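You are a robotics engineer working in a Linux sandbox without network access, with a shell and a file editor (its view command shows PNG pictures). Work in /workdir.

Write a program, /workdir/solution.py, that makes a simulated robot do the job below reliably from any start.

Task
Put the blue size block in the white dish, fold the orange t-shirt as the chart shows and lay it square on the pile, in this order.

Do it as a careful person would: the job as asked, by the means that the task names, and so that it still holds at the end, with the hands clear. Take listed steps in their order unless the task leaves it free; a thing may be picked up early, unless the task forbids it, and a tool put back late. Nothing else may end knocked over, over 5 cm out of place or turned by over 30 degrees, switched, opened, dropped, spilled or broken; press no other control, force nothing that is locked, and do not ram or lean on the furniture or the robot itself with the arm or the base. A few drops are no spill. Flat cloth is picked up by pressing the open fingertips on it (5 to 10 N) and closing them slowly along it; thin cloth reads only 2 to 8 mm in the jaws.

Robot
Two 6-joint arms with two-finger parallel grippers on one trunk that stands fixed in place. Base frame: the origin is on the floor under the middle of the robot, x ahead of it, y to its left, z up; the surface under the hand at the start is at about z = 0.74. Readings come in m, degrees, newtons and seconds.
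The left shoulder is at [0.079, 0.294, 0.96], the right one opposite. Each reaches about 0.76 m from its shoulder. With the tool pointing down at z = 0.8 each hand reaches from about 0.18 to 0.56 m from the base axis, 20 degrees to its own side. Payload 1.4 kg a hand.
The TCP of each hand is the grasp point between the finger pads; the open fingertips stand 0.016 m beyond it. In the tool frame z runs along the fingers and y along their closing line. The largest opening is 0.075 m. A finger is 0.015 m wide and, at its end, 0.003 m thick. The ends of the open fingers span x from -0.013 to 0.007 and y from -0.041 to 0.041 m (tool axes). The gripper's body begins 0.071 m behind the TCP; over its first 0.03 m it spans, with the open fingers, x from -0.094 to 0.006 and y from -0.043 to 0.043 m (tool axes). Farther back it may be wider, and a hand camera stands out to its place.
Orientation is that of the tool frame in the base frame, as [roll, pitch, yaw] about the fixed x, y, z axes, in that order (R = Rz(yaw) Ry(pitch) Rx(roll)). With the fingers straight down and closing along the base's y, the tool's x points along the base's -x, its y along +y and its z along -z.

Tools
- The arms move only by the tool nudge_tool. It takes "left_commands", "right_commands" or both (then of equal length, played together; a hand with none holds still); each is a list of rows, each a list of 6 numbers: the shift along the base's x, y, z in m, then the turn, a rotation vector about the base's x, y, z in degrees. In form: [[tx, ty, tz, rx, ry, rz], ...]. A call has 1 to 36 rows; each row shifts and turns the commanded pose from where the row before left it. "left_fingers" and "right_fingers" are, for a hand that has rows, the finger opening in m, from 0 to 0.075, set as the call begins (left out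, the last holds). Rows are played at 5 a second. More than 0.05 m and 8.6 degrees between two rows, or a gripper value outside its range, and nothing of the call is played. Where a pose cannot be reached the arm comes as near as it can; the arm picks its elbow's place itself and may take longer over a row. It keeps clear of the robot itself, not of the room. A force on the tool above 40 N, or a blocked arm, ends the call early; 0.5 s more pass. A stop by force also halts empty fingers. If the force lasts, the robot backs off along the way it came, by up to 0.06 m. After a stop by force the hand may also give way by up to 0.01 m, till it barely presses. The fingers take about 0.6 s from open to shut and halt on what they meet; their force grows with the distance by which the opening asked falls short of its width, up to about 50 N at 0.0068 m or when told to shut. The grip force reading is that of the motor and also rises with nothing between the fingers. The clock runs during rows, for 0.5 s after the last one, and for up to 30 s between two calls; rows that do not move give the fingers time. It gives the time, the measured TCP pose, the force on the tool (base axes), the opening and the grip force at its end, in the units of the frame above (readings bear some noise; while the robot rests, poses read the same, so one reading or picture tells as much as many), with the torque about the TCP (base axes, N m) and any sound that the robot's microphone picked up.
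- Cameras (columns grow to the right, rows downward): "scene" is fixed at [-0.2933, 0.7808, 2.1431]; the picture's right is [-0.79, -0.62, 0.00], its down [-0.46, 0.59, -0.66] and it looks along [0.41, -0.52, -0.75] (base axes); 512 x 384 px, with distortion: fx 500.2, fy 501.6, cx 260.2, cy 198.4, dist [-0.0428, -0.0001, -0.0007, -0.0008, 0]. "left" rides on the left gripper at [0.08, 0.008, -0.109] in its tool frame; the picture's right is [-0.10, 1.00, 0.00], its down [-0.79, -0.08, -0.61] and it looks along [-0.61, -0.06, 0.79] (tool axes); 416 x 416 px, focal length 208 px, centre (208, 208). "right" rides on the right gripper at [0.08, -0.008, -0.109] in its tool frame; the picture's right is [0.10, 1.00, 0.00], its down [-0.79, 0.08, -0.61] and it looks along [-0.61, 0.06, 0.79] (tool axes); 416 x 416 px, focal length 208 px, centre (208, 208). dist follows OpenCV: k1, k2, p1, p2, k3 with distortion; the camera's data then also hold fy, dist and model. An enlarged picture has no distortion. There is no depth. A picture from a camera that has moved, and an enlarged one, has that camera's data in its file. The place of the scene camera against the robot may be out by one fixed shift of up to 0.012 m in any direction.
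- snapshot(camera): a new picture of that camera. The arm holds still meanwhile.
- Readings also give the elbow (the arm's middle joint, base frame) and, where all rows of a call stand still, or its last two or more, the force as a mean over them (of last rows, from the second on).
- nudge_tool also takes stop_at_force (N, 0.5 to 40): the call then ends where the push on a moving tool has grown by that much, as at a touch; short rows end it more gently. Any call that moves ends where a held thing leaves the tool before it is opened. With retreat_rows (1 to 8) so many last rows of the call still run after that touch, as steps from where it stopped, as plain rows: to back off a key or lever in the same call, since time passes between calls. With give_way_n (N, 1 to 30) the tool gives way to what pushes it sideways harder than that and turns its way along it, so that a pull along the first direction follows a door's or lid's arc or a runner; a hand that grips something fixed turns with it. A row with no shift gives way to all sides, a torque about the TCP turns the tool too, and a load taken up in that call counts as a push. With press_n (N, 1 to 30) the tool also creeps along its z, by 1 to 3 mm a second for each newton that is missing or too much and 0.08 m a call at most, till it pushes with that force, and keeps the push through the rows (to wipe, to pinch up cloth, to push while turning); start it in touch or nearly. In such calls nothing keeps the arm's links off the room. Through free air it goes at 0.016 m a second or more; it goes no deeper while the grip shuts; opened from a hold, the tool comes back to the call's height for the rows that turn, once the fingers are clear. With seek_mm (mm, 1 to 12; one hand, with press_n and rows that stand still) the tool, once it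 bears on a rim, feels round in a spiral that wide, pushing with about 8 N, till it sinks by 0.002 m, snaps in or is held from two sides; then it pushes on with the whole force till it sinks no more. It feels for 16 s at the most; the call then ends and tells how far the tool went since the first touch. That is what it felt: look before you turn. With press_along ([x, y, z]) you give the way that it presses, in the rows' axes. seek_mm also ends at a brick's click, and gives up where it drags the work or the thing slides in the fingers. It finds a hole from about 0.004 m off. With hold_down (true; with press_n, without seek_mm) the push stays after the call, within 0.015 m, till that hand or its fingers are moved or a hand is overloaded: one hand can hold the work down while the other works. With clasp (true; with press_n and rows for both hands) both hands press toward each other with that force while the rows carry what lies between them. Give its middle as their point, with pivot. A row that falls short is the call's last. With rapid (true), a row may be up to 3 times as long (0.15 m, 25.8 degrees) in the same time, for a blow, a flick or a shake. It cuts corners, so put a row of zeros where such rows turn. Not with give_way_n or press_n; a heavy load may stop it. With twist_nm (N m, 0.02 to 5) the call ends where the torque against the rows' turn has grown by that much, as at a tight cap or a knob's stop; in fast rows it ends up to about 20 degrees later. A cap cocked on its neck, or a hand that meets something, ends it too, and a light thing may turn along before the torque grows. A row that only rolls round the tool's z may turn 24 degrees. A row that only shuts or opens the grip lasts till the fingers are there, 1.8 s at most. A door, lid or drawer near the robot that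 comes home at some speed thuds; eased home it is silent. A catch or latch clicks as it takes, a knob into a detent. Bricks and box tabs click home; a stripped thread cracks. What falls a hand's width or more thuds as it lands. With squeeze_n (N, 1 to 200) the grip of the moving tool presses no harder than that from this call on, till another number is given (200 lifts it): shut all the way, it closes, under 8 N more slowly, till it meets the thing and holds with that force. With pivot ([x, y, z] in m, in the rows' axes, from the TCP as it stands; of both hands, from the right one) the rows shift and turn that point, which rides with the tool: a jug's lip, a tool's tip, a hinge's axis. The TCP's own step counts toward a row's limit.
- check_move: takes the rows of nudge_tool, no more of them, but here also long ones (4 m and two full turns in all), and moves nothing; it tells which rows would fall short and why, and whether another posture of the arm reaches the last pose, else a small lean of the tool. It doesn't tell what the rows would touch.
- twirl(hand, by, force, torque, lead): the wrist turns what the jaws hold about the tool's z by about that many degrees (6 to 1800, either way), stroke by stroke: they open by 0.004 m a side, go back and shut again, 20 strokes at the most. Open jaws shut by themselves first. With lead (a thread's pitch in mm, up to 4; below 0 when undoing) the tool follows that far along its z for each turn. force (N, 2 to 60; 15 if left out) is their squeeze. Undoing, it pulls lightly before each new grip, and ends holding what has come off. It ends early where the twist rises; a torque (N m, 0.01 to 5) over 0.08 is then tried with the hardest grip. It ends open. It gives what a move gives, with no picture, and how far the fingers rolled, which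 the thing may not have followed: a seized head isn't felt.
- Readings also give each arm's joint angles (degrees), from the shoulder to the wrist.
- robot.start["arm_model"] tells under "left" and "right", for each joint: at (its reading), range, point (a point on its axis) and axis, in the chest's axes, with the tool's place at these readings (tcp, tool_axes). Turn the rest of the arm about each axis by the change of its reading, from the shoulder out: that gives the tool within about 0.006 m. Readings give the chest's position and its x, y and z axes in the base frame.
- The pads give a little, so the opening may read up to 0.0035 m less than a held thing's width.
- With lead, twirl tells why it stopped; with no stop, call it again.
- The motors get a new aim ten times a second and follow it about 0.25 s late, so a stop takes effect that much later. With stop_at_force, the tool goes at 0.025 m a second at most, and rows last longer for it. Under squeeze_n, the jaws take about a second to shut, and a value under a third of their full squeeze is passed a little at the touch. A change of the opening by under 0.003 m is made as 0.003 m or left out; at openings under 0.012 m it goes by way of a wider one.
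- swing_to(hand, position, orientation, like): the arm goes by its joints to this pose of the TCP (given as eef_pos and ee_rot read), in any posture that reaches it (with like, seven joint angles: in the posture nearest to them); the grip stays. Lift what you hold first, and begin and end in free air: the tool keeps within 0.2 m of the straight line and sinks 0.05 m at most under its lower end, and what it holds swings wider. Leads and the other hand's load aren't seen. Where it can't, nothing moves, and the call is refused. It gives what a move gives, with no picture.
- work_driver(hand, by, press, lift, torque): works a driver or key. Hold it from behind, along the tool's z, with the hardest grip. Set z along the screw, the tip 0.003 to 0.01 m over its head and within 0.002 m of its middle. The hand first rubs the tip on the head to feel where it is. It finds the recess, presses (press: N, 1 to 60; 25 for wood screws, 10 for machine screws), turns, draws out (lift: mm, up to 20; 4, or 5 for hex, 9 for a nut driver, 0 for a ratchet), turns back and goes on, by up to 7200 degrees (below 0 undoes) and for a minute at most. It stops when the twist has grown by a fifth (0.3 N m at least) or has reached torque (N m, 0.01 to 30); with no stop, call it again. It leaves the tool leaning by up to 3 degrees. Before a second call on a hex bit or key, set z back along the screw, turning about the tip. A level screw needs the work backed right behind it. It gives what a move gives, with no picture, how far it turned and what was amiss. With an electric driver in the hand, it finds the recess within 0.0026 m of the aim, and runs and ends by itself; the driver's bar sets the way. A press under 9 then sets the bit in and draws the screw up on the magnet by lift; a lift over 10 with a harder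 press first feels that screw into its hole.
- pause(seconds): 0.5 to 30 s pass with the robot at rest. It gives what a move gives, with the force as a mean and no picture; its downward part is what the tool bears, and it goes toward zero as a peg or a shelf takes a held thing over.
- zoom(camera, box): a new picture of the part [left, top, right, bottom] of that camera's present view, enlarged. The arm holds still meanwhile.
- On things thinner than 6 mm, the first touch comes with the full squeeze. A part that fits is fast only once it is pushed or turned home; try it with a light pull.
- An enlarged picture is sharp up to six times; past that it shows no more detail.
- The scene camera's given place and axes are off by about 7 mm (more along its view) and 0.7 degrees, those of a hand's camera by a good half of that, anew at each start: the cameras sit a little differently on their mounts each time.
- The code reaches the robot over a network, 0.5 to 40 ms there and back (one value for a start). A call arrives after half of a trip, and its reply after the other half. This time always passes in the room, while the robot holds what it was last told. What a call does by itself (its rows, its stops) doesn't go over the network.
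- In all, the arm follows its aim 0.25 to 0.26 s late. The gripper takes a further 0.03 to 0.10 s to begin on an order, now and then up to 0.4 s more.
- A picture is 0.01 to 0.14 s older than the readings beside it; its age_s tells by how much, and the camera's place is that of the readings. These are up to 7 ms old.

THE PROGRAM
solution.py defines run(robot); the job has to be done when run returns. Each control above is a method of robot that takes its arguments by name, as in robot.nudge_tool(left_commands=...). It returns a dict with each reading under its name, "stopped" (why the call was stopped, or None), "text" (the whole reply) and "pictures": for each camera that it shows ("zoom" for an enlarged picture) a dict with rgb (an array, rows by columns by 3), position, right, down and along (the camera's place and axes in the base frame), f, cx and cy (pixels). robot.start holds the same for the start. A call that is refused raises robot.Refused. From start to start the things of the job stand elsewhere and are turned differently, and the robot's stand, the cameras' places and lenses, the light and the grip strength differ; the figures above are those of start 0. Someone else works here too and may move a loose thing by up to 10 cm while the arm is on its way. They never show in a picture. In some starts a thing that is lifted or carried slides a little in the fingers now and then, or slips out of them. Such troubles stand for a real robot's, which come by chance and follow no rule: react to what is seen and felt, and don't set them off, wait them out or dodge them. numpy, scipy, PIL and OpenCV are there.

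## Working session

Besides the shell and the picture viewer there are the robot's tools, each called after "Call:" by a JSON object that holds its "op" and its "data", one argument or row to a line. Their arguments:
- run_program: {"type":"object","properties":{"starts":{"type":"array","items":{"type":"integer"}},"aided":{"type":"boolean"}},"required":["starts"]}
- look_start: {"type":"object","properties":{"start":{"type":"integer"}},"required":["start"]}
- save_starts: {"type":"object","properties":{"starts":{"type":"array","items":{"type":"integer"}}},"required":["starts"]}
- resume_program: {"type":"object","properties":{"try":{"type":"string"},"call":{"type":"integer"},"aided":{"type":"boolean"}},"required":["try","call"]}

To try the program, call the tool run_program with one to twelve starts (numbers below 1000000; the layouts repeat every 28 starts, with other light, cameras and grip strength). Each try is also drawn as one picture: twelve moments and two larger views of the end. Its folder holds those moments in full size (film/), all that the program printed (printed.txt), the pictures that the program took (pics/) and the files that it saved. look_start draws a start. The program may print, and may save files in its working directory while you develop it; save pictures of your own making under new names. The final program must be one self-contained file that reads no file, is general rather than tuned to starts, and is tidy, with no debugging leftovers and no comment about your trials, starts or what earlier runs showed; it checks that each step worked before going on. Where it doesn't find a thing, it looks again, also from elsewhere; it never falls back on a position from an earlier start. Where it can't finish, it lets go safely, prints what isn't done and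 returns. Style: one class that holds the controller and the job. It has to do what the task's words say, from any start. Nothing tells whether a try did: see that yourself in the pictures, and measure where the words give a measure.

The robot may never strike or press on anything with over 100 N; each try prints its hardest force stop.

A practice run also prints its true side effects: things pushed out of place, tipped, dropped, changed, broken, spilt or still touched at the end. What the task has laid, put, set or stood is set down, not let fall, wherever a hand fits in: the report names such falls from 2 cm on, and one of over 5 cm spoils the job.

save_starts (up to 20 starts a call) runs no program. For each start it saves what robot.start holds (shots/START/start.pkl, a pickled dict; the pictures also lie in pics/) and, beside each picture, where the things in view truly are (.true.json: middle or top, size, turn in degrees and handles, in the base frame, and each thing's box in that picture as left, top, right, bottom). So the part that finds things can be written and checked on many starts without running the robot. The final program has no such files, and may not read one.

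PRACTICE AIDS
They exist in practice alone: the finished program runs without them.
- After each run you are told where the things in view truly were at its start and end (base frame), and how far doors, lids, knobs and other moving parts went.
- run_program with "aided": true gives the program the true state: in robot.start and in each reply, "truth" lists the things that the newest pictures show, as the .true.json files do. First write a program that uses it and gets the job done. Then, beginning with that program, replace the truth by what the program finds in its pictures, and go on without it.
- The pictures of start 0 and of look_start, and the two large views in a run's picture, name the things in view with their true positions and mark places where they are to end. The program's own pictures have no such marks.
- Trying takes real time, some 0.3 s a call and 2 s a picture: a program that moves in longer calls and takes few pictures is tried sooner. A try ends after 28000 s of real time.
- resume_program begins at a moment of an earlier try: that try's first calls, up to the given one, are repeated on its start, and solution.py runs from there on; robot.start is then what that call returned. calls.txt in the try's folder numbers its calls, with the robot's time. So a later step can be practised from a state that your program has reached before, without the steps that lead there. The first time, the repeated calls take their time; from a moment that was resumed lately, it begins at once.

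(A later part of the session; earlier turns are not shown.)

```bash
cd /workdir && cat solution.py | sed -n 1,520p
```

```text
"""Put the size block in the dish, fold the t-shirt as the chart shows and lay it on the pile."""
from contextlib import suppress

import cv2
import numpy as np
from scipy import ndimage
from scipy.optimize import least_squares, minimize
from scipy.spatial.transform import Rotation

HANDS = ("left", "right")
SIDE = {"left": 1, "right": -1}
UP = np.array([0.0, 0.0, 1.0])
TABLE = 0.74                    # height of the table top
TIP = 0.016                     # how far the fingertips stand beyond the TCP
WIDE = 0.075                    # largest opening of the fingers
ROW_SHIFT, ROW_TURN = 0.049, 8.4
ROOM = 0.012                    # kept between an arm and what it must not touch
NEAREST = 0.21                  # the least x at which fingers on the table keep clear of the trunk
APART = 0.024                   # kept between the two arms

# ---------------------------------------------------------------- the arms

UPPER_ARM, FOREARM, ELBOW_BEND = 0.264, 0.2522, np.radians(13.76)
SHOULDER_OUT, WRIST, HAND, HAND_OFFSET = 0.02, 0.074, 0.1664, 0.0438
JOINT_RANGE = np.radians([[-148, 173], [-88, 118], [2, 175], [-88, 88], [2, 178], [-118, 118]])
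HOME = np.radians([0, 25, 90, 65, 90, 0])       # the posture in which the TCP reads true
# The left arm's bulk as balls: the link (in the order of links()), the centre on it and the radius in mm.
BALLS = np.array([(0, 0, 30, -5, 16), (0, 0, -30, -5, 16), (0, -32, 25, -42, 20), (0, -32, -25, -42, 20),
                  (0, -12, 25, -80, 22), (0, -12, -25, -80, 22), (0, -76, 38, -76, 24), (0, -76, -38, -76, 24),
                  (0, -44, 0, -125, 32), (0, 30, 4, -128, 12), (0, 58, 5, -124, 12), (0, 85, 7, -120, 18),
                  (1, 0, 0, 7, 38), (1, -68, -9, 9, 27), (2, -61, 0, 59, 35), (2, 0, -6, 18, 46),
                  (3, -2, -7, -22, 47), (3, 4, 0, -67, 30), (3, -14, -3, -118, 28), (3, -12, 0, -170, 30),
                  (3, -26, -46, -208, 34), (4, -3, -10, -4, 53), (4, 2, -5, -48, 46), (4, 0, 0, -121, 40),
                  (4, 0, 0, -180, 41)], float)
RADII = BALLS[:, 4] / 1000
FORE, WRISTS = slice(0, 17), slice(4, 17)       # the balls up to the forearm, with and without the fingers
# Boxes, each as its centre, yaw and half sizes.
TRUNK = [((0.0, 0.0, 0.0), 0, (0.169, 0.435, 0.881)), ((0.0, 0.0, 0.0), 0, (0.08, 0.4, 0.95))]
TABLE_TOP = ((0.5, 0.0, 0.0), 0, (1.0, 1.5, TABLE))
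# How readily a tool gives way: in yaw, in the level of its fingertips, in its lean, and in place.
FREELY = np.r_[np.radians([25, 25, 25]), 0.001, 0.001, 0.001]
LEVEL = np.r_[np.radians([15, 4, 25]), 0.001, 0.001, 0.001]
DOWN = np.diag([-1.0, 1.0, -1.0])
CAMERA = np.array([0.08, 0.0, -0.125])         # a hand camera's place from the fingertips, in the tool's axes
# The open gripper as the left hand's camera sees it; the right one is its mirror image.
GRIPPER_OUTLINE = np.array([(46, 288), (98, 230), (145, 176), (165, 178), (172, 270), (260, 266),
                            (254, 170), (274, 166), (312, 206), (367, 240), (400, 295), (352, 350),
                            (352, 385), (300, 416), (140, 416), (92, 350)])


def unit(v):
    v = np.asarray(v, float)
    return v / (np.linalg.norm(v, axis=-1, keepdims=True) + 1e-12)


def heading(degrees):
    """The level unit vector at this angle from the base's x."""
    return np.array([np.cos(np.radians(degrees)), np.sin(np.radians(degrees))])


def bearing(v):
    return float(np.degrees(np.arctan2(v[1], v[0])))


def wrap(degrees, period=360.0):
    return (degrees + period / 2) % period - period / 2


def at(xy, height):
    """The point this high over the table."""
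    return np.array([xy[0], xy[1], TABLE + height])


def turn(vector):
    return Rotation.from_rotvec(vector).as_matrix()


def leaning(toward, degrees):
    """The turn that swings downward fingers out toward a bearing."""
    x, y = heading(toward)
    return turn(np.multiply.outer(np.radians(degrees), [y, -x, 0.0]))


def pointing(yaw, lean=0.0, toward=None):
    """Fingers down, closing across the bearing yaw, then leaned (toward yaw, unless told)."""
    return leaning(yaw if toward is None else toward, lean) @ turn(np.radians(yaw) * UP) @ DOWN


def shoulder(hand):
    return np.array([0.06, 0.3 * SIDE[hand], 0.96])


def outward(hand, place):
    """The bearing from an arm's shoulder to a place."""
    return bearing(np.asarray(place)[:2] - shoulder(hand)[:2])


def links(hand, q):
    """The origins and axes of tool, outer wrist, inner wrist, forearm and upper arm, for one posture or a stack."""
    side = SIDE[hand]
    q = np.moveaxis(np.asarray(q)[..., None], -2, 0)
    out = np.cos(q[0]) * [1, 0, 0] - side * np.sin(q[0]) * [0, 1, 0]
    across = np.cos(q[0]) * [0, 1, 0] + side * np.sin(q[0]) * [1, 0, 0]

    def link(angle):
        return out * np.sin(angle) + UP * np.cos(angle)

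    forearm, pitch = q[1] + q[2] - ELBOW_BEND, q[1] + q[2] + q[3]
    swing, roll = side * (q[4] - np.pi / 2), -side * q[5]
    z = link(pitch) * np.cos(swing) + across * np.sin(swing)
    x0, y0 = link(pitch + np.pi / 2), across * np.cos(swing) - link(pitch) * np.sin(swing)
    x, y = x0 * np.cos(roll) + y0 * np.sin(roll), y0 * np.cos(roll) - x0 * np.sin(roll)
    elbow = shoulder(hand) + SHOULDER_OUT * out + UPPER_ARM * link(q[1])
    inner = elbow + FOREARM * link(forearm)
    outer = inner + WRIST * link(pitch)
    axes = [(x, y, z), (x0, y0, z)] + [(link(angle + np.pi / 2), across, link(angle)) for angle in (pitch, forearm, q[1])]
    return (np.stack([outer + HAND * z + HAND_OFFSET * x, outer, inner, inner, elbow], axis=-2),
            np.stack([np.stack(three, axis=-1) for three in axes], axis=-3))


def forward_kinematics(hand, q):
    origins, axes = links(hand, q)
    return origins[0], axes[0]


def ball_centres(hand, q):
    origins, axes = links(hand, q)
    link = BALLS[:, 0].astype(int)
    offsets = BALLS[:, 1:4] * [1, SIDE[hand], 1] / 1000
    return origins[..., link, :] + np.einsum("...kij,kj->...ki", axes[..., link, :, :], offsets)


def box_distance(points, centre, yaw, half):
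    c, s = heading(yaw)
    beyond = np.abs((points - centre) @ [[c, -s, 0], [s, c, 0], [0, 0, 1]]) - half
    return np.linalg.norm(np.maximum(beyond, 0), axis=-1) + np.minimum(beyond.max(-1), 0)


def inverse_kinematics(hand, place, axes):
    """Joint angles for a stack of tool poses, and how far the wrist is from the bounds of its reach."""
    side, x, z = SIDE[hand], axes[..., 0], axes[..., 2]
    wrist = place - HAND * z - HAND_OFFSET * x - shoulder(hand)
    azimuth = np.arctan2(wrist[..., 1], wrist[..., 0])
    c, s = np.cos(azimuth), np.sin(azimuth)
    pitch = np.arctan2(z[..., 0] * c + z[..., 1] * s, z[..., 2]) % (2 * np.pi)
    radius = np.hypot(wrist[..., 0], wrist[..., 1])
    out, up = radius - SHOULDER_OUT - WRIST * np.sin(pitch), wrist[..., 2] - WRIST * np.cos(pitch)
    span = np.hypot(out, up)
    elbow = np.arccos(np.clip((span ** 2 - UPPER_ARM ** 2 - FOREARM ** 2) / (2 * UPPER_ARM * FOREARM), -1, 1))
    lift = np.arctan2(out, up) - np.arctan2(FOREARM * np.sin(elbow), UPPER_ARM + FOREARM * np.cos(elbow))
    x0 = np.stack([np.cos(pitch) * c, np.cos(pitch) * s, -np.sin(pitch)], axis=-1)
    roll = np.arctan2(-(x0 * axes[..., 1]).sum(-1), (x0 * x).sum(-1))
    swing = np.arcsin(np.clip(z[..., 1] * c - z[..., 0] * s, -1, 1))
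    q = np.stack([-side * azimuth, lift, elbow + ELBOW_BEND, pitch - lift - elbow - ELBOW_BEND,
                  np.pi / 2 + side * swing, -side * roll], axis=-1)
    return q, np.stack([UPPER_ARM + FOREARM - span, span - 0.09, radius - 0.06], axis=-1)


# ---------------------------------------------------------------- the cameras

def camera_axes(picture):
    return np.array([picture["right"], picture["down"], picture["along"]], float)


def project(picture, points):
    """Where points of the base frame show in a hand camera's picture."""
    seen = (np.asarray(points, float) - picture["position"]) @ camera_axes(picture).T
    depth = np.maximum(seen[..., 2:], 1e-3)
    return picture["f"] * seen[..., :2] / depth + [picture["cx"] - 0.5, picture["cy"] - 0.5]


def sight_lines(picture, pixels):
    """The directions, in the camera's own axes, in which it sees these pixels."""
    flat = (np.asarray(pixels, float) - [picture["cx"] - 0.5, picture["cy"] - 0.5]) / picture["f"]
    return unit(np.concatenate([flat, np.ones_like(flat[..., :1])], axis=-1))


def unproject(picture, pixels, height):
    """The places (x, y), this high over the table, that show at these pixels."""
    rays = sight_lines(picture, pixels) @ camera_axes(picture)
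    origin = np.asarray(picture["position"], float)
    return (origin + rays * (TABLE + height - origin[2]) / np.minimum(rays[..., 2:], -1e-3))[..., :2]


def free_view(picture):
    """The part of a hand camera's picture that is hidden neither by its gripper nor by the other arm."""
    mask = np.ones((416, 416), np.uint8)
    cv2.fillPoly(mask, [GRIPPER_OUTLINE.astype(np.int32)], 0)
    mask = mask[:, ::SIDE[picture["hand"]]].copy()
    for centre, radius in zip(picture.get("other_arm", []), RADII + 0.008):
        depth = (centre - picture["position"]) @ picture["along"]
        if depth > 1.5 * radius:
            spread = picture["f"] * radius * np.linalg.norm(centre - picture["position"]) / depth ** 2
            cv2.circle(mask, project(picture, centre).astype(int).tolist(), int(spread), 0, -1)
    return mask


class Grid:
    """A plan of part of the table: rows run toward the robot, columns toward its right."""

    def __init__(self, x, y, step):
        self.corner, self.step = np.array([x[1], y[1]]), step
        self.shape = (round((x[1] - x[0]) / step), round((y[1] - y[0]) / step))
        self.places = self.corner - step * np.moveaxis(np.indices(self.shape), 0, -1)

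    def place(self, pixels):
        return self.corner - self.step * np.asarray(pixels, float)[..., ::-1]

    def pixel(self, places):
        return ((self.corner - np.asarray(places, float)[..., :2]) / self.step)[..., ::-1]

    def warp(self, picture, image, height):
        """An image in the picture's own pixels, as it lies on a level plane this high over the table."""
        points = np.concatenate([self.places, np.full(self.shape + (1,), TABLE + height)], axis=-1)
        return cv2.remap(image, project(picture, points).astype(np.float32), None, cv2.INTER_LINEAR)

    def fill(self, outline):
        mask = np.zeros(self.shape, np.uint8)
        cv2.fillPoly(mask, [np.round(self.pixel(outline) * 16).astype(np.int32)], 1, shift=4)
        return mask > 0

    def read(self, image, places):
        pixels = self.pixel(places)
        return ndimage.map_coordinates(image, [pixels[..., 1], pixels[..., 0]], order=1, mode="nearest")

    def outline(self, mask):
        contours = cv2.findContours(mask.astype(np.uint8), cv2.RETR_EXTERNAL, cv2.CHAIN_APPROX_NONE)[0]
        return self.place(max(contours, key=cv2.contourArea)[:, 0])


def landmarks(picture):
    """Distinct spots of a picture, described as seen from above: pixels, rough places, descriptors."""
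    grid = Grid((0.1, 1.05), (-0.5, 0.8), 0.0016)
    grey = np.log(grid.warp(picture, picture["rgb"], 0.01).astype(np.float32).mean(2) + 12)
    grey = np.clip((grey - cv2.blur(grey, (61, 61))) * 130 + 128, 0, 255).astype(np.uint8)
    free = cv2.erode(grid.warp(picture, free_view(picture), 0.01), np.ones((13, 13), np.uint8))
    sift = cv2.SIFT_create(1200, contrastThreshold=0.02)
    spots = list({spot.pt: spot for spot in sift.detect(grey, free)}.values())
    if len(spots) < 3:
        return np.zeros((0, 2)), np.zeros((0, 2)), np.zeros((0, 128))
    for spot in spots:
        spot.angle = 0
    spots, looks = sift.compute(grey, spots)
    places = grid.place([spot.pt for spot in spots])
    pixels = project(picture, np.c_[places, np.full(len(places), TABLE + 0.01)])
    return pixels, places, np.sqrt(looks / (looks.sum(1, keepdims=True) + 1e-9))


def pair_landmarks(first, second):
    """The indices of the landmarks that two pictures have in common."""
    if min(len(first[0]), len(second[0])) < 3:
        return np.zeros(0, int), np.zeros(0, int)
    alike = first[2] @ second[2].T
    alike[np.linalg.norm(first[1][:, None] - second[1][None], axis=2) > 0.2] = 0
    best = alike.argmax(1)
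    runner_up, winner = np.sqrt(2 - 2 * np.minimum(np.sort(alike, 1)[:, -2:], 1)).T
    sure = (winner < 0.75 * runner_up) & (winner < 0.45) & (alike.argmax(0)[best] == np.arange(len(best)))
    return np.nonzero(sure)[0], best[sure]


# ---------------------------------------------------------------- what the pictures show

def colours(picture):
    """The red, green and blue of a picture, without its camera's colour cast; over-exposed red is filled in."""
    rgb = cv2.GaussianBlur(picture["rgb"].astype(np.float32), (0, 0), 0.6) + 4
    red, green, blue = np.moveaxis(rgb, 2, 0)
    rgb[..., 0] = np.where((red > 248) & (green < 240), np.maximum(red, green ** 2 / blue), red)
    grey = (free_view(picture) > 0) & (rgb.min(2) > 0.6 * rgb.max(2)) & (rgb.max(2) > 70)
    if grey.sum() > 2000:
        rgb = rgb / np.median(rgb[grey] / rgb[grey].mean(1, keepdims=True), axis=0)
    return np.moveaxis(rgb, 2, 0)


def excess(first, second, full):
    return np.clip((first - second) / (first + second) / full, 0, 1).astype(np.float32)


def orangeness(picture):
    red, green, blue = colours(picture)
    return excess(red, np.maximum(green, blue), 0.24)


def blueness(picture):
    red, green, blue = colours(picture)
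    return excess(blue, np.maximum(red, green) + 8, 0.24)


def brightness(picture):
    return np.log(cv2.GaussianBlur(picture["rgb"].astype(np.float32).mean(2), (0, 0), 0.7) + 12)


def layers(pictures, grid, height, measure):
    """A measure of each picture, laid out on the grid at this height over the table; masked where it is hidden."""
    free = [255 * cv2.erode(free_view(picture), np.ones((7, 7), np.uint8), borderValue=0) for picture in pictures]
    return np.ma.array([grid.warp(picture, measure(picture), height) for picture in pictures],
                       mask=[grid.warp(picture, view, height) < 250 for picture, view in zip(pictures, free)])


def sharpness(pictures, grid, height):
    """How large each cell of the grid shows in each picture."""
    cameras = np.array([picture["position"] for picture in pictures])[:, None, None]
    above = cameras[..., 2] - TABLE - height
    return above / np.hypot(np.linalg.norm(grid.places - cameras[..., :2], axis=-1), above) ** 3


def plan_view(pictures, grid, height, measure=orangeness):
    """A measure laid out on the grid, each cell from the pictures that see it best; 0 where none does."""
    return np.ma.average(layers(pictures, grid, height, measure), 0, sharpness(pictures, grid, height) ** 4).filled(0)


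def rectangle(centre, yaw, length, width):
    along, across = heading(yaw) * length / 2, heading(yaw + 90) * width / 2
    return np.asarray(centre)[:2] + np.array([along + across, along - across, -along - across, -along + across])


def largest_patch(mask):
    labels, count = ndimage.label(mask)
    return labels == np.bincount(labels.ravel())[1:].argmax() + 1 if count else mask


class Frame:
    """Places on a garment: u across it, v from its lower end toward the collar, which lies at the bearing yaw."""

    def __init__(self, origin, yaw, height=0.0):
        self.origin, self.yaw, self.height = np.array(origin, float), float(yaw), height
        self.axes = np.array([heading(yaw - 90), heading(yaw)])

    def place(self, uv):
        return self.origin + np.asarray(uv, float) @ self.axes

    def uv(self, places):
        return (np.asarray(places, float)[..., :2] - self.origin) @ self.axes.T


# Half of the spread shirt: hem, armpit, cuff, shoulder, neck and collar.
HALF_PATTERN = np.array([(0.168, 0.0), (0.171, 0.28), (0.2, 0.257), (0.255, 0.34), (0.152, 0.437),
                         (0.066, 0.471), (0.056, 0.484), (0.03, 0.475)])
PATTERN = np.r_[HALF_PATTERN, HALF_PATTERN[::-1] * [-1, 1]]
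LENGTH = HALF_PATTERN[:, 1].max()


def signed_distance(grid, mask):
    """For each cell, how far it lies outside the mask."""
    return grid.step * (ndimage.distance_transform_edt(~mask) - ndimage.distance_transform_edt(mask))


def fit_pattern(outline, guess):
    """The frame of the spread shirt that has this outline; turned-over edges count little."""
    grid = Grid((-0.4, 0.4), (-0.15, 0.65), 0.002)
    outside = signed_distance(grid, grid.fill(PATTERN))

    def cost(x):
        miss = grid.read(outside, Frame(x[:2] / 100, x[2]).uv(outline)) / 0.005
        return np.where(miss > 0, np.hypot(miss, 1) - 1, 0.4 * np.log1p(miss ** 2)).mean()

    start = np.r_[guess.origin * 100, guess.yaw]
    x = minimize(cost, start, method="Nelder-Mead", options={"initial_simplex": start + 3 * np.eye(4, 3)}).x
    return Frame(x[:2] / 100, x[2])


def extent(values, others, levels):
    """The least and the greatest of the values, among the places whose other coordinate is at each of these levels."""
    near = np.abs(others - np.asarray(levels, float)[:, None]) < 0.003
    values = np.ma.array(np.broadcast_to(values, near.shape), mask=~near)
    return values.min(1).filled(0), values.max(1).filled(0)


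def fit_band(places, yaw):
    """The frame, width and length of a folded garment that covers these places, its collar near the bearing yaw."""
    frame = Frame(places.mean(0), yaw)
    for _ in range(3):
        u, v = frame.uv(places).T
        levels = np.linspace(v.min() + 0.03, v.max() - 0.05, 16)
        left, right = extent(u, v, levels)
        slope, middle = np.polyfit(levels, (left + right) / 2, 1)
        frame = Frame(frame.place([middle, 0]), frame.yaw - np.degrees(np.arctan(slope)))
    u, v = frame.uv(places).T
    end = np.median(extent(v, u, np.linspace(-0.06, 0.06, 9))[0])
    return Frame(frame.place([0, end]), frame.yaw), np.median(right - left), v.max() - end


def mean_over(image, grid, outline):
    """For each cell, the image's mean over an outline that is given from that cell."""
    reach = grid.step * np.ceil(np.abs(outline).max() / grid.step + 1)
    kernel = Grid((-reach - grid.step, reach), (-reach - grid.step, reach), grid.step).fill(outline).astype(np.float32)
    return cv2.filter2D(image.astype(np.float32), -1, kernel / kernel.sum(), borderType=cv2.BORDER_CONSTANT)


def best_frame(grid, score, yaws):
    """The frame in which a score, given for all cells at each yaw, is highest; and that score."""
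    for _ in range(2):
        scores = np.array([score(yaw) for yaw in yaws])
        k, row, column = np.unravel_index(scores.argmax(), scores.shape)
        frame = Frame(grid.places[row, column], yaws[k])
        yaws = frame.yaw + np.arange(-4, 4.1)
    return frame, scores.max()


def around(place, reach, step=0.002):
    return Grid((place[0] - reach, place[0] + reach), (place[1] - reach, place[1] + reach), step)


WORK_PLACE = Grid((0.12, 0.85), (-0.5, 0.7), 0.002)
BLOCK = np.array([0.034, 0.06, 0.02])           # the size of each thing: ahead, across and up
DISH = np.array([0.082, 0.117, 0.02])
PILE = np.array([0.232, 0.196, 0.041])
CUFF = 0.095


def find_table_edge(pictures):
    """The x from which on the table is free, or None."""
    grid = Grid((0.05, 0.4), (-0.25, 0.4), 0.002)
    shades = layers(pictures, grid, 0, brightness)
    steps = np.ma.median(np.ma.median(np.abs(shades[:, 2:] - shades[:, :-2]), 0), 1).filled(0)
    return grid.places[1 + np.argmax(steps > 0.5 * steps.max()), 0, 0] if steps.max() > 0.06 else None


def find_pile(pictures, grid=WORK_PLACE):
    """The middle of the pile and the bearing of its collars, or None."""
    coloured = layers(pictures, grid, 0.032, lambda picture: cv2.morphologyEx(
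        orangeness(picture) + blueness(picture), cv2.MORPH_CLOSE, np.ones((5, 5))))
    solid = ndimage.binary_fill_holes(ndimage.binary_closing(coloured.min(0).filled(0) > 0.5, iterations=3))

    def score(yaw):
        inner, outer = (mean_over(solid, grid, rectangle((0, 0), yaw, *PILE[:2] + more)) for more in (-0.02, 0.02))
        return inner - 0.35 * outer

    pile, _ = best_frame(grid, score, np.arange(-48, 49, 6))
    if solid[grid.fill(rectangle(pile.origin, pile.yaw, *PILE[:2]))].mean() < 0.8:
        return None
    solid &= grid.fill(rectangle(pile.origin, pile.yaw, *PILE[:2] + 0.024))
    frame, _, length = fit_band(grid.places[solid], pile.yaw)
    return Frame(frame.place([0, PILE[0] / 2]), frame.yaw)


def lies_on(pile, place):
    return (np.abs(pile.uv(place)) < PILE[1::-1] / 2).all()


def bright_lines(pictures, grid, height, measure):
    """For each cell, from -1 to 1, how much a thin line there is brighter than what lies beside it."""
    shades = layers(pictures, grid, height, measure).filled(np.nan)
    lines = ndimage.gaussian_filter(shades, (0, 0.8, 0.8)) - ndimage.gaussian_filter(shades, (0, 2, 2), truncate=2.5)
    return np.ma.average(np.ma.masked_invalid(np.tanh(lines / 0.04)), 0, sharpness(pictures, grid, height) ** 2).filled(0)


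def find_dish(pictures):
    """The frame of the dish, or None. Its rim shows as a bright line on all sides, its near foot as a dark one."""
    def uncoloured(picture):
        coloured = ndimage.binary_dilation(blueness(picture) + orangeness(picture) > 0.6, iterations=3)
        return np.where(coloured, np.nan, brightness(picture))

    grid = Grid((0.32, 0.85), (-0.5, 0.25), 0.002)
    rim, foot = (bright_lines(pictures, grid, height, uncoloured) for height in (DISH[2], 0))

    def score(yaw):
        def side(k, beyond=0.0):
            facing = yaw + 90 * k
            return rectangle(heading(facing) * (DISH[k % 2] / 2 + beyond), facing, 0.002, DISH[1 - k % 2] - 0.008)

        sides = [mean_over(rim, grid, side(k)) for k in range(4)]
        floor = mean_over(np.abs(rim), grid, rectangle((0, 0), yaw, *DISH[:2] - 0.03))
        return np.min(sides, 0) + np.mean(sides, 0) * (1 - 1.5 * mean_over(foot, grid, side(2, 0.002))) - floor

    dish, sureness = best_frame(grid, score, np.arange(-90, 90, 6))
    return dish if sureness > 0.45 else None


def blue_patch(picture):
    """The pixels of the block's outline in a picture, or None where it isn't seen whole."""
    free = cv2.erode(free_view(picture), np.ones((5, 5), np.uint8), borderValue=0)
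    patch = largest_patch(cv2.morphologyEx((blueness(picture) > 0.5) * free, cv2.MORPH_CLOSE, np.ones((3, 3))) > 0)
    if patch.sum() < 60 or (ndimage.binary_dilation(patch, iterations=2) > free).any():
        return None
    return cv2.convexHull(np.argwhere(patch)[:, ::-1].astype(np.int32))[:, 0]


def find_block(pictures, pile):
    """The frame of the block, on the pile or on the table, or None."""
    sights = [(picture, patch) for picture in pictures for patch in [blue_patch(picture)] if patch is not None]
    if not sights:
        return None
    ways = heading(np.arange(0, 360, 22.5))

    def misses(x, support):
        corners = [at(xy, support + up) for xy in rectangle(x, x[2], *BLOCK[:2]) for up in (0, BLOCK[2])]
        return np.concatenate([(project(picture, corners) @ ways).max(0) - (patch @ ways).max(0) - 0.5
                               for picture, patch in sights])

    for support in (PILE[2], 0.002):
        middle = np.median([unproject(picture, patch.mean(0), support + 0.01) for picture, patch in sights], axis=0)
        fit = min((least_squares(misses, [*middle, yaw], args=[support], loss="cauchy", f_scale=2, x_scale=[1, 1, 2000])
                   for yaw in (-60, 0, 60)), key=lambda fit: fit.cost)
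        if lies_on(pile, fit.x[:2]):
            break
    return Frame(fit.x[:2], wrap(fit.x[2], 180), support) if np.median(np.abs(fit.fun)) < 4 else None


def orange_cells(pictures, pile, height):
    """The cells of the work place beside the pile in which orange cloth shows."""
    box = np.array([at(xy, up) for xy in rectangle(pile.origin, pile.yaw, *PILE[:2] + 0.03) for up in (0, PILE[2])])

    def beside_pile(picture):
        orange = orangeness(picture)
        if ((box - picture["position"]) @ picture["along"]).min() > 0.02:
            cv2.fillConvexPoly(orange, cv2.convexHull(project(picture, box).astype(np.int32)), 0)
        return orange

    cloth = (plan_view(pictures, WORK_PLACE, height, beside_pile) > 0.5) & ~WORK_PLACE.fill(box[::2])
    cloth[:, WORK_PLACE.places[0, :, 1] < pile.origin[1] - 0.1] = False
    return ndimage.binary_opening(cloth, cv2.getStructuringElement(cv2.MORPH_ELLIPSE, (7, 7)))


def find_cloth(pictures, pile, height=0.004):
    """The cells of the work place that the shirt covers."""
    return ndimage.binary_fill_holes(largest_patch(orange_cells(pictures, pile, height)))


def area(cloth):
    return cloth.sum() * WORK_PLACE.step ** 2
```

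```bash
cd /workdir && cat solution.py | sed -n 520,900p
```

```text
    return cloth.sum() * WORK_PLACE.step ** 2


def find_cuff(cloth):
    """The frame of a sleeve that sticks out of the heap, from the middle of its cuff inward, or None."""
    if not cloth.any():
        return None
    grid = around(WORK_PLACE.places[cloth].mean(0), 0.25)
    cloth = WORK_PLACE.read(cloth.astype(np.float32), grid.places)

    def score(yaw):
        def share(u, v, width, length):
            return mean_over(cloth, grid, rectangle(Frame((0, 0), yaw).place([u, v]), yaw, length, width))

        beside = share(-CUFF / 2 - 0.012, 0.02, 0.016, 0.04) + share(CUFF / 2 + 0.012, 0.02, 0.016, 0.04)
        return share(0, 0.02, CUFF - 0.006, 0.04) - share(0, -0.008, CUFF, 0.016) - beside / 2

    cuff, sureness = best_frame(grid, score, np.arange(-180, 180, 8))
    return cuff if sureness > 0.75 else None


def find_tip(cloth, toward):
    """The cloth's farthest place toward a bearing."""
    places = WORK_PLACE.places[cloth]
    return places[(places @ heading(toward)).argmax()]


def find_flap_corner(pictures, guess):
    """The frame of the hem corner that lies on top of the shirt near the guess: u along the hem, v along the side seam."""
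    grid = around(guess.origin, 0.15, 0.0015)
    dark = -bright_lines(pictures, grid, 0.012, brightness)
    unlikely = (np.linalg.norm(grid.places - guess.origin, axis=-1) / 0.07) ** 2

    def score(yaw):
        def line(u, v, width, length):
            return mean_over(dark, grid, rectangle(Frame((0, 0), yaw).place([u, v]), yaw, length, width))

        return line(0.003, 0.045, 0.003, 0.08) + line(0.04, 0.015, 0.07, 0.002) + line(0.04, 0, 0.07, 0.001) / 2 - unlikely

    return best_frame(grid, score, guess.yaw + np.arange(-8, 9, 4))[0]


SHORT, BROKEN_OFF = "out of reach", "the call was broken off"
PARKED = {"left": (at((0.32, 0.4), 0.27), pointing(0)), "right": (at((0.25, -0.28), 0.245), pointing(30))}


class Trouble(Exception):
    """A step did not work."""


class ShirtFolder:
    """The controller of both arms, and the job."""

    def __init__(self, robot):
        self.robot = robot
        self.reading = robot.start
        # For each arm: the offsets of its six joints, and the shift and turn of its camera's mount.
        self.errors = {hand: np.zeros(12) for hand in HANDS}
        self.shifts = {hand: np.zeros(3) for hand in HANDS}
        self.opening = {hand: WIDE for hand in HANDS}
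        self.taken = {}                 # where each hand last shut
        self.obstacles = {"table": TABLE_TOP}
        self.apart = APART
        self.free_y = -0.075            # the table is free to the left of this
        self.take_up_readings()

    # ------------------------------------------------------------ read poses and true poses

    def read_pose(self, hand):
        angles = self.reading[hand + "_ee_rot"]
        return (np.array(self.reading[hand + "_eef_pos"], float),
                Rotation.from_euler("xyz", angles, degrees=True).as_matrix())

    def joints(self, hand):
        return np.radians(self.reading[hand + "_joint angles"])[[0, 1, 3, 4, 5, 6]]

    def gap(self, hand):
        return self.reading[hand + "_finger_gap"]

    @staticmethod
    def home_shift(hand, errors):
        return forward_kinematics(hand, HOME)[0] - forward_kinematics(hand, HOME + errors[:6])[0]

    def true_pose(self, hand):
        """Where the middle between the fingertips truly is, and the tool's axes."""
        place, axes = forward_kinematics(hand, self.joints(hand) + self.errors[hand][:6])
        return place + self.shifts[hand] + TIP * axes[:, 2], axes

    def take_up_readings(self):
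        self.commanded = {hand: self.read_pose(hand) for hand in HANDS}
        self.aim = {hand: self.true_pose(hand) for hand in HANDS}
        self.give = np.zeros(12)

    def corrected(self, picture, errors=None):
        """The picture, with its camera where the arm's errors truly put it."""
        hand, q, given = picture["hand"], picture["joints"], picture["given"]
        errors = self.errors[hand] if errors is None else errors
        read_place, read_axes = forward_kinematics(hand, q)
        place, axes = forward_kinematics(hand, q + errors[:6])
        mount = read_axes.T @ (np.asarray(given["position"]) - read_place) + errors[6:9]
        right, down, along = (axes @ turn(errors[9:]) @ read_axes.T @ camera_axes(given).T).T
        return dict(picture, position=place + self.home_shift(hand, errors) + axes @ mount,
                    right=right, down=down, along=along)

    # ------------------------------------------------------------ moving

    def postures(self, aims, ways):
        """For a stack of ways for the tools to give way: their axes, the joint readings and the room that is lacking."""
        tools, joints, balls, room = {}, {}, [], []
        for hand, way in zip(HANDS, np.moveaxis(ways, 1, 0)):
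            place, axes = aims[hand]
            yaw, tilt, lean = (turn(way[:, [k]] * axis) for k, axis in enumerate(np.eye(3)[[2, 0, 1]]))
            tools[hand] = axes = yaw @ axes @ tilt @ lean
            q, reach = inverse_kinematics(hand, place + way[:, 3:] - TIP * axes[..., 2] - self.shifts[hand], axes)
            joints[hand] = q - self.errors[hand][:6]
            truly, as_read = ball_centres(hand, np.stack([q, joints[hand]]))
            truly = truly + self.shifts[hand]
            balls.append(np.stack([truly, as_read], axis=1))
            room += [reach, 0.17 * (joints[hand] - JOINT_RANGE[:, 0]), 0.17 * (JOINT_RANGE[:, 1] - joints[hand])]
            room += [box_distance(as_read[:, FORE], *box) - RADII[FORE] for box in TRUNK]
            room += [box_distance(truly[:, WRISTS], *box) - RADII[WRISTS] for box in self.obstacles.values()]
        left, right = balls
        squares = (left ** 2).sum(-1)[..., None] + (right ** 2).sum(-1)[:, :, None] - 2 * left @ right.swapaxes(2, 3)
        room.append((np.sqrt(squares) - RADII - RADII[:, None]).min(axis=(1, 2)) + ROOM - self.apart)
        return tools, joints, np.maximum(ROOM - np.concatenate(room, axis=1), 0)

    def give_way(self, aims, ease, start):
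        """How the tools best turn aside to reach their places and keep clear; with their axes and joint readings."""
        known = {}

        def costs(give):
            if give.tobytes() not in known:
                probes = give + 1e-4 * np.eye(13, 12, -1)
                known[give.tobytes()] = np.c_[probes, self.postures(aims, probes.reshape(-1, 2, 6) * ease)[2] / 0.003]
            return known[give.tobytes()]

        give = np.zeros(12)
        tools, joints, lacking = self.postures(aims, give.reshape(1, 2, 6))
        if lacking.any():
            give = least_squares(lambda x: costs(x)[0], start, lambda x: (costs(x)[1:] - costs(x)[0]).T / 1e-4,
                                 method="lm", x_scale=np.ones(12), ftol=3e-3, max_nfev=25).x
            tools, joints, _ = self.postures(aims, give.reshape(1, 2, 6) * ease)
        return give, {hand: tools[hand][0] for hand in HANDS}, {hand: joints[hand][0] for hand in HANDS}

    def level_tools(self, **poses):
        """The axes nearest to those of the poses that the hands can take there with their fingertips as level."""
        tools = self.give_way({**self.aim, **poses}, LEVEL, np.zeros(12))[1]
        return {hand: tools[hand] for hand in poses}

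    def reaching_axes(self, left, *places):
        """The axes with which the right hand best gets past the pile to all these places, while the left has this pose."""
        turns = np.radians(np.mgrid[-40:17:4, -12:13:3, -36:37:3].reshape(3, -1).T)
        ways = np.pad(turns[:, None], ((0, 0), (1, 0), (0, 3)))
        cost = ((ways / LEVEL) ** 2).sum(axis=(1, 2))
        for place in places:
            right = at(place, -0.004), pointing(outward("right", places[0]), 20)
            tools, _, lacking = self.postures({"left": left, "right": right}, ways)
            cost += ((lacking / 0.003) ** 2).sum(1)
        return tools["right"][cost.argmin()]

    def commands_for(self, aims):
        self.give, _, joints = self.give_way(aims, FREELY, self.give)
        return {hand: forward_kinematics(hand, joints[hand]) for hand in HANDS}

    @staticmethod
    def between(start, end, share):
        swing = Rotation.from_matrix(end[1] @ start[1].T).as_rotvec()
        return start[0] + share * (end[0] - start[0]), turn(share * swing) @ start[1]

    @staticmethod
    def step(start, end):
        return np.r_[end[0] - start[0], Rotation.from_matrix(end[1] @ start[1].T).as_rotvec(degrees=True)]

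    def plan(self, legs):
        """The commanded poses, row by row, for legs of the form ({hand: (place, axes)}, speed); and where each leg ends."""
        poses, ends = [dict(self.commanded)], []

        def rows_needed(starts, goals, shift):
            steps = np.array([self.step(starts[hand], goals[hand]) for hand in HANDS]).reshape(2, 2, 3)
            return max(1, int(np.ceil((np.linalg.norm(steps, axis=2) / [shift, ROW_TURN]).max() - 1e-6)))

        def part_way(starts, goals, share):
            return {hand: self.between(starts[hand], goals[hand], share) for hand in HANDS}

        for goals, speed in legs:
            starts = dict(self.aim)
            self.aim.update({hand: (np.array(place, float), axes) for hand, (place, axes) in goals.items()})
            count = rows_needed(starts, self.aim, min(speed / 5, ROW_SHIFT))
            for k in range(1, count + 1):
                last, pose = poses[-1], self.commands_for(part_way(starts, self.aim, k / count))
                parts = rows_needed(last, pose, ROW_SHIFT)
                poses += [part_way(last, pose, j / parts) for j in range(1, parts + 1)]
            ends.append(len(poses) - 1)
        return poses, ends

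    def play(self, poses, fingers):
        """Take the tools through these poses. Returns why that was stopped, or None."""
        self.opening.update(fingers)
        self.taken.update({hand: self.aim[hand] for hand in fingers if fingers[hand] == 0})
        for first in range(0, len(poses) - 1, 36):
            part = poses[first:first + 37]
            call = {hand + "_commands": [np.round(self.step(a[hand], b[hand]), 6).tolist()
                                         for a, b in zip(part, part[1:])] for hand in HANDS}
            if first == 0:
                call.update({hand + "_fingers": float(width) for hand, width in fingers.items()})
            try:
                self.reading = self.robot.nudge_tool(**call)
                stopped = self.reading["stopped"] or (SHORT if SHORT in self.reading["text"] else None)
            except self.robot.Refused:
                self.anchor()
                stopped = BROKEN_OFF
            if stopped:
                self.take_up_readings()
                return stopped
            self.commanded = dict(part[-1])
        return None

    def aloft(self, hand):
        return self.true_pose(hand)[0][2] > TABLE + 0.06

    def anchor(self):
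        """Command the tools in free air to where they are read to be, so that the next rows count from there."""
        self.reading = self.robot.pause(seconds=0.5)
        for hand in filter(self.aloft, HANDS):
            with suppress(self.robot.Refused):
                self.robot.swing_to(hand=hand, position=self.reading[hand + "_eef_pos"],
                                    orientation=self.reading[hand + "_ee_rot"], like=self.reading[hand + "_joint angles"])

    def move(self, *legs, fingers=None, wait=0, rest=0):
        """Play legs, with still rows before (wait) and after (rest); the fingers move as the call begins.

        Where a row falls short, the call is broken off or a force is read though nothing is to be touched, the rest is
        planned anew, slower and with the arms farther apart. Returns why it ended early, or None."""
        legs = legs or [({}, 0.1)]
        landing = [hand for hand, (place, _) in legs[-1][0].items() if place[2] < TABLE + 0.012]
        for more in (0.0, 0.012, 0.024):
            self.apart = APART + more
            poses, ends = self.plan(legs)
            stopped = self.play(poses[:1] * wait + poses + poses[-1:] * rest, fingers or {})
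            if not (stopped in (SHORT, BROKEN_OFF) or stopped and "force" in stopped and all(map(self.aloft, landing))):
                break
            row = np.argmin([sum(np.linalg.norm(pose[hand][0] - self.commanded[hand][0]) for hand in HANDS)
                             for pose in poses])
            legs, wait = [(goals, 0.7 * speed) for goals, speed in legs[np.searchsorted(ends, row):]], 0
        self.apart = APART
        return stopped

    # ------------------------------------------------------------ looking

    def snap(self, hand):
        """A picture from a hand's camera, once its arm has come to rest."""
        if np.abs(inverse_kinematics(hand, *self.commanded[hand])[0] - self.joints(hand)).max() > np.radians(1):
            self.move(rest=2)
        given = self.robot.snapshot(camera=hand)["pictures"][hand]
        other = HANDS[hand == "left"]
        other_arm = ball_centres(other, self.joints(other) + self.errors[other][:6]) + self.shifts[other]
        return self.corrected(dict(given, hand=hand, joints=self.joints(hand), given=given, other_arm=other_arm))

    def look(self, **poses):
        """Take the hands to these poses, and a picture with each; empty fingers open out of the view."""
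        self.move((poses, 0.25), fingers={hand: WIDE for hand in poses if 0 < self.opening[hand] < WIDE}, rest=1)
        return [self.snap(hand) for hand in poses]

    def look_at(self, hand, place, yaw, lean, distance):
        """A picture with this place in the middle of what the fingers leave free."""
        axes = pointing(yaw, lean)
        return self.look(**{hand: (place - axes @ (CAMERA + distance * unit([-0.17, 0, 1])), axes)})[0]

    def park(self, *hands):
        self.move(({hand: PARKED[hand] for hand in hands}, 0.25))

    def survey(self, shift=0.0):
        """Pictures of the whole work place, from postures that differ in every joint."""
        stations = [  # x, y, height and yaw of the left hand, then of the right
            ((0.25, 0.20, 0.28, 0), (0.25, -0.20, 0.28, 0)),
            ((0.27, 0.35, 0.36, 0), (0.25, -0.28, 0.36, 15)),
            ((0.42, 0.28, 0.27, -25), (0.42, -0.25, 0.26, 10)),
            ((0.38, 0.38, 0.26, -75), (0.40, -0.15, 0.22, -30)),
            ((0.30, 0.12, 0.28, -60), (0.33, -0.30, 0.24, 60)),
            ((0.36, 0.10, 0.24, 15), (0.25, -0.22, 0.20, 25)),
            ((0.48, 0.30, 0.20, 0), (0.33, -0.08, 0.26, 75)),
            ((0.30, 0.45, 0.28, -10), (0.28, -0.02, 0.30, 35))]
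        pictures = []
        for station in stations:
            pictures += self.look(**{hand: (at((x + shift, y), height - TIP), pointing(yaw))
                                     for hand, (x, y, height, yaw) in zip(HANDS, station)})
        return pictures

    def calibrate(self, pictures):
        """Find the arms' errors that make the lines of sight to the same spots meet."""
        marks = [landmarks(picture) for picture in pictures]
        index, lines = [[], []], [[], []]
        for i in range(len(pictures)):
            for j in range(i):
                for k, (n, chosen) in enumerate(zip((i, j), pair_landmarks(marks[i], marks[j]))):
                    index[k] += [n] * len(chosen)
                    lines[k] += list(sight_lines(pictures[n], marks[n][0][chosen]))
        if len(index[0]) < 60:
            return False
        index, lines = np.array(index), np.array(lines)
        spread = np.tile(np.r_[np.radians([0.6, 0.6, 0.6, 3, 2.5, 2.5]), [0.003] * 3, np.radians([0.3] * 3)], 2)

        def misses(x):
            errors = dict(zip(HANDS, (x * spread).reshape(2, 12)))
            cameras = [self.corrected(picture, errors[picture["hand"]]) for picture in pictures]
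            origin = np.array([camera["position"] for camera in cameras])
            a, b = np.einsum("kni,knij->knj", lines, np.array([camera_axes(c) for c in cameras])[index])
            base = origin[index[1]] - origin[index[0]]
            scale = np.sqrt((np.cross(a, base) ** 2).sum(1) + (np.cross(b, base) ** 2).sum(1))
            return pictures[0]["f"] * (np.cross(a, b) * base).sum(1) / scale

        x = np.zeros(24)
        for tolerance in (8, 3, 1):
            def residuals(x):
                miss = misses(x) / tolerance
                return np.r_[0.5 * np.sign(miss) * np.sqrt(np.log1p(miss ** 2)), x]
            x = least_squares(residuals, x, max_nfev=10).x
        if np.median(np.abs(misses(x))) > 1.5:
            return False
        self.errors = dict(zip(HANDS, (x * spread).reshape(2, 12)))
        self.shifts = {hand: self.home_shift(hand, self.errors[hand]) for hand in HANDS}
        self.aim = {hand: self.true_pose(hand) for hand in HANDS}
        return True


    def overview(self, x, y):
        """The cells that the shirt covers, seen from three places around (x, y)."""
        pictures = []
        for dx, dy in ((-0.19, -0.05), (0.0, 0.0), (-0.1, 0.14)):
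            self.move(({"left": (at((x + dx, y + dy), 0.29), pointing(0)), "right": PARKED["right"]}, 0.25),
                      fingers={hand: WIDE for hand in HANDS if self.opening[hand] != WIDE}, rest=1)
            pictures.append(self.snap("left"))
        return find_cloth(pictures, self.pile)

    def search(self, name, finder, pictures):
        """What a finder finds in these pictures or, failing that, in new ones from all around."""
        found = finder(pictures)
        for shift in (0.0, 0.03):
            if found is None:
                found = finder(self.survey(shift))
        if found is None:
            raise Trouble(f"the {name} was not found")
        return found

    def track(self, name, finder, look, last):
        """Where a thing is now: looks at where it was last seen, till two sightings agree."""
        for _ in range(4):
            seen = self.search(name, finder, look(last))
            if np.linalg.norm(seen.origin - last.origin) < 0.02:
                return seen
            last = seen
        raise Trouble(f"the {name} was not seen twice in one place")

    def keep_off(self, name, thing, size):
        """Keep the wrists clear of a thing, and have the shirt's hem lie to the left of it."""
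        self.obstacles[name] = (at(thing.origin, 0), thing.yaw, size * [0.5, 0.5, 1] + [0.005, 0.007, 0])
        self.free_y = max(rectangle(thing.origin, thing.yaw, *size[:2])[:, 1].max(), self.free_y)
        self.hem_y = self.free_y + np.interp(self.free_y, (-0.055, -0.02), (0.095, 0.07))

    def find_pile_in(self, pictures):
        self.pile = self.search("pile", find_pile, pictures)
        self.keep_off("pile", self.pile, PILE)

    def take_stock(self):
        """Learn the arms' errors, and find the table's edge and the pile. Returns the pictures."""
        pictures = self.survey()
        if not self.calibrate(pictures):
            pictures += self.survey(0.03)
            if not self.calibrate(pictures):
                raise Trouble("the cameras could not be calibrated")
        pictures = [self.corrected(picture) for picture in pictures]
        self.edge = self.search("table's edge", find_table_edge, pictures)
        self.find_pile_in(pictures)
        return pictures

    # ------------------------------------------------------------ the block

    def lift_off(self, hands, opening, sweep=None, height=0.09):
        """Open the fingers, brush them out of the cloth by a sweep for each hand, and rise."""
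        ends = {hand: self.aim[hand][0] + np.r_[(sweep or {}).get(hand, (0, 0)), 0] for hand in hands}
        legs = [({hand: (np.maximum(ends[hand] + rise * UP, [NEAREST, -1, 0]), self.aim[hand][1]) for hand in hands}, speed)
```

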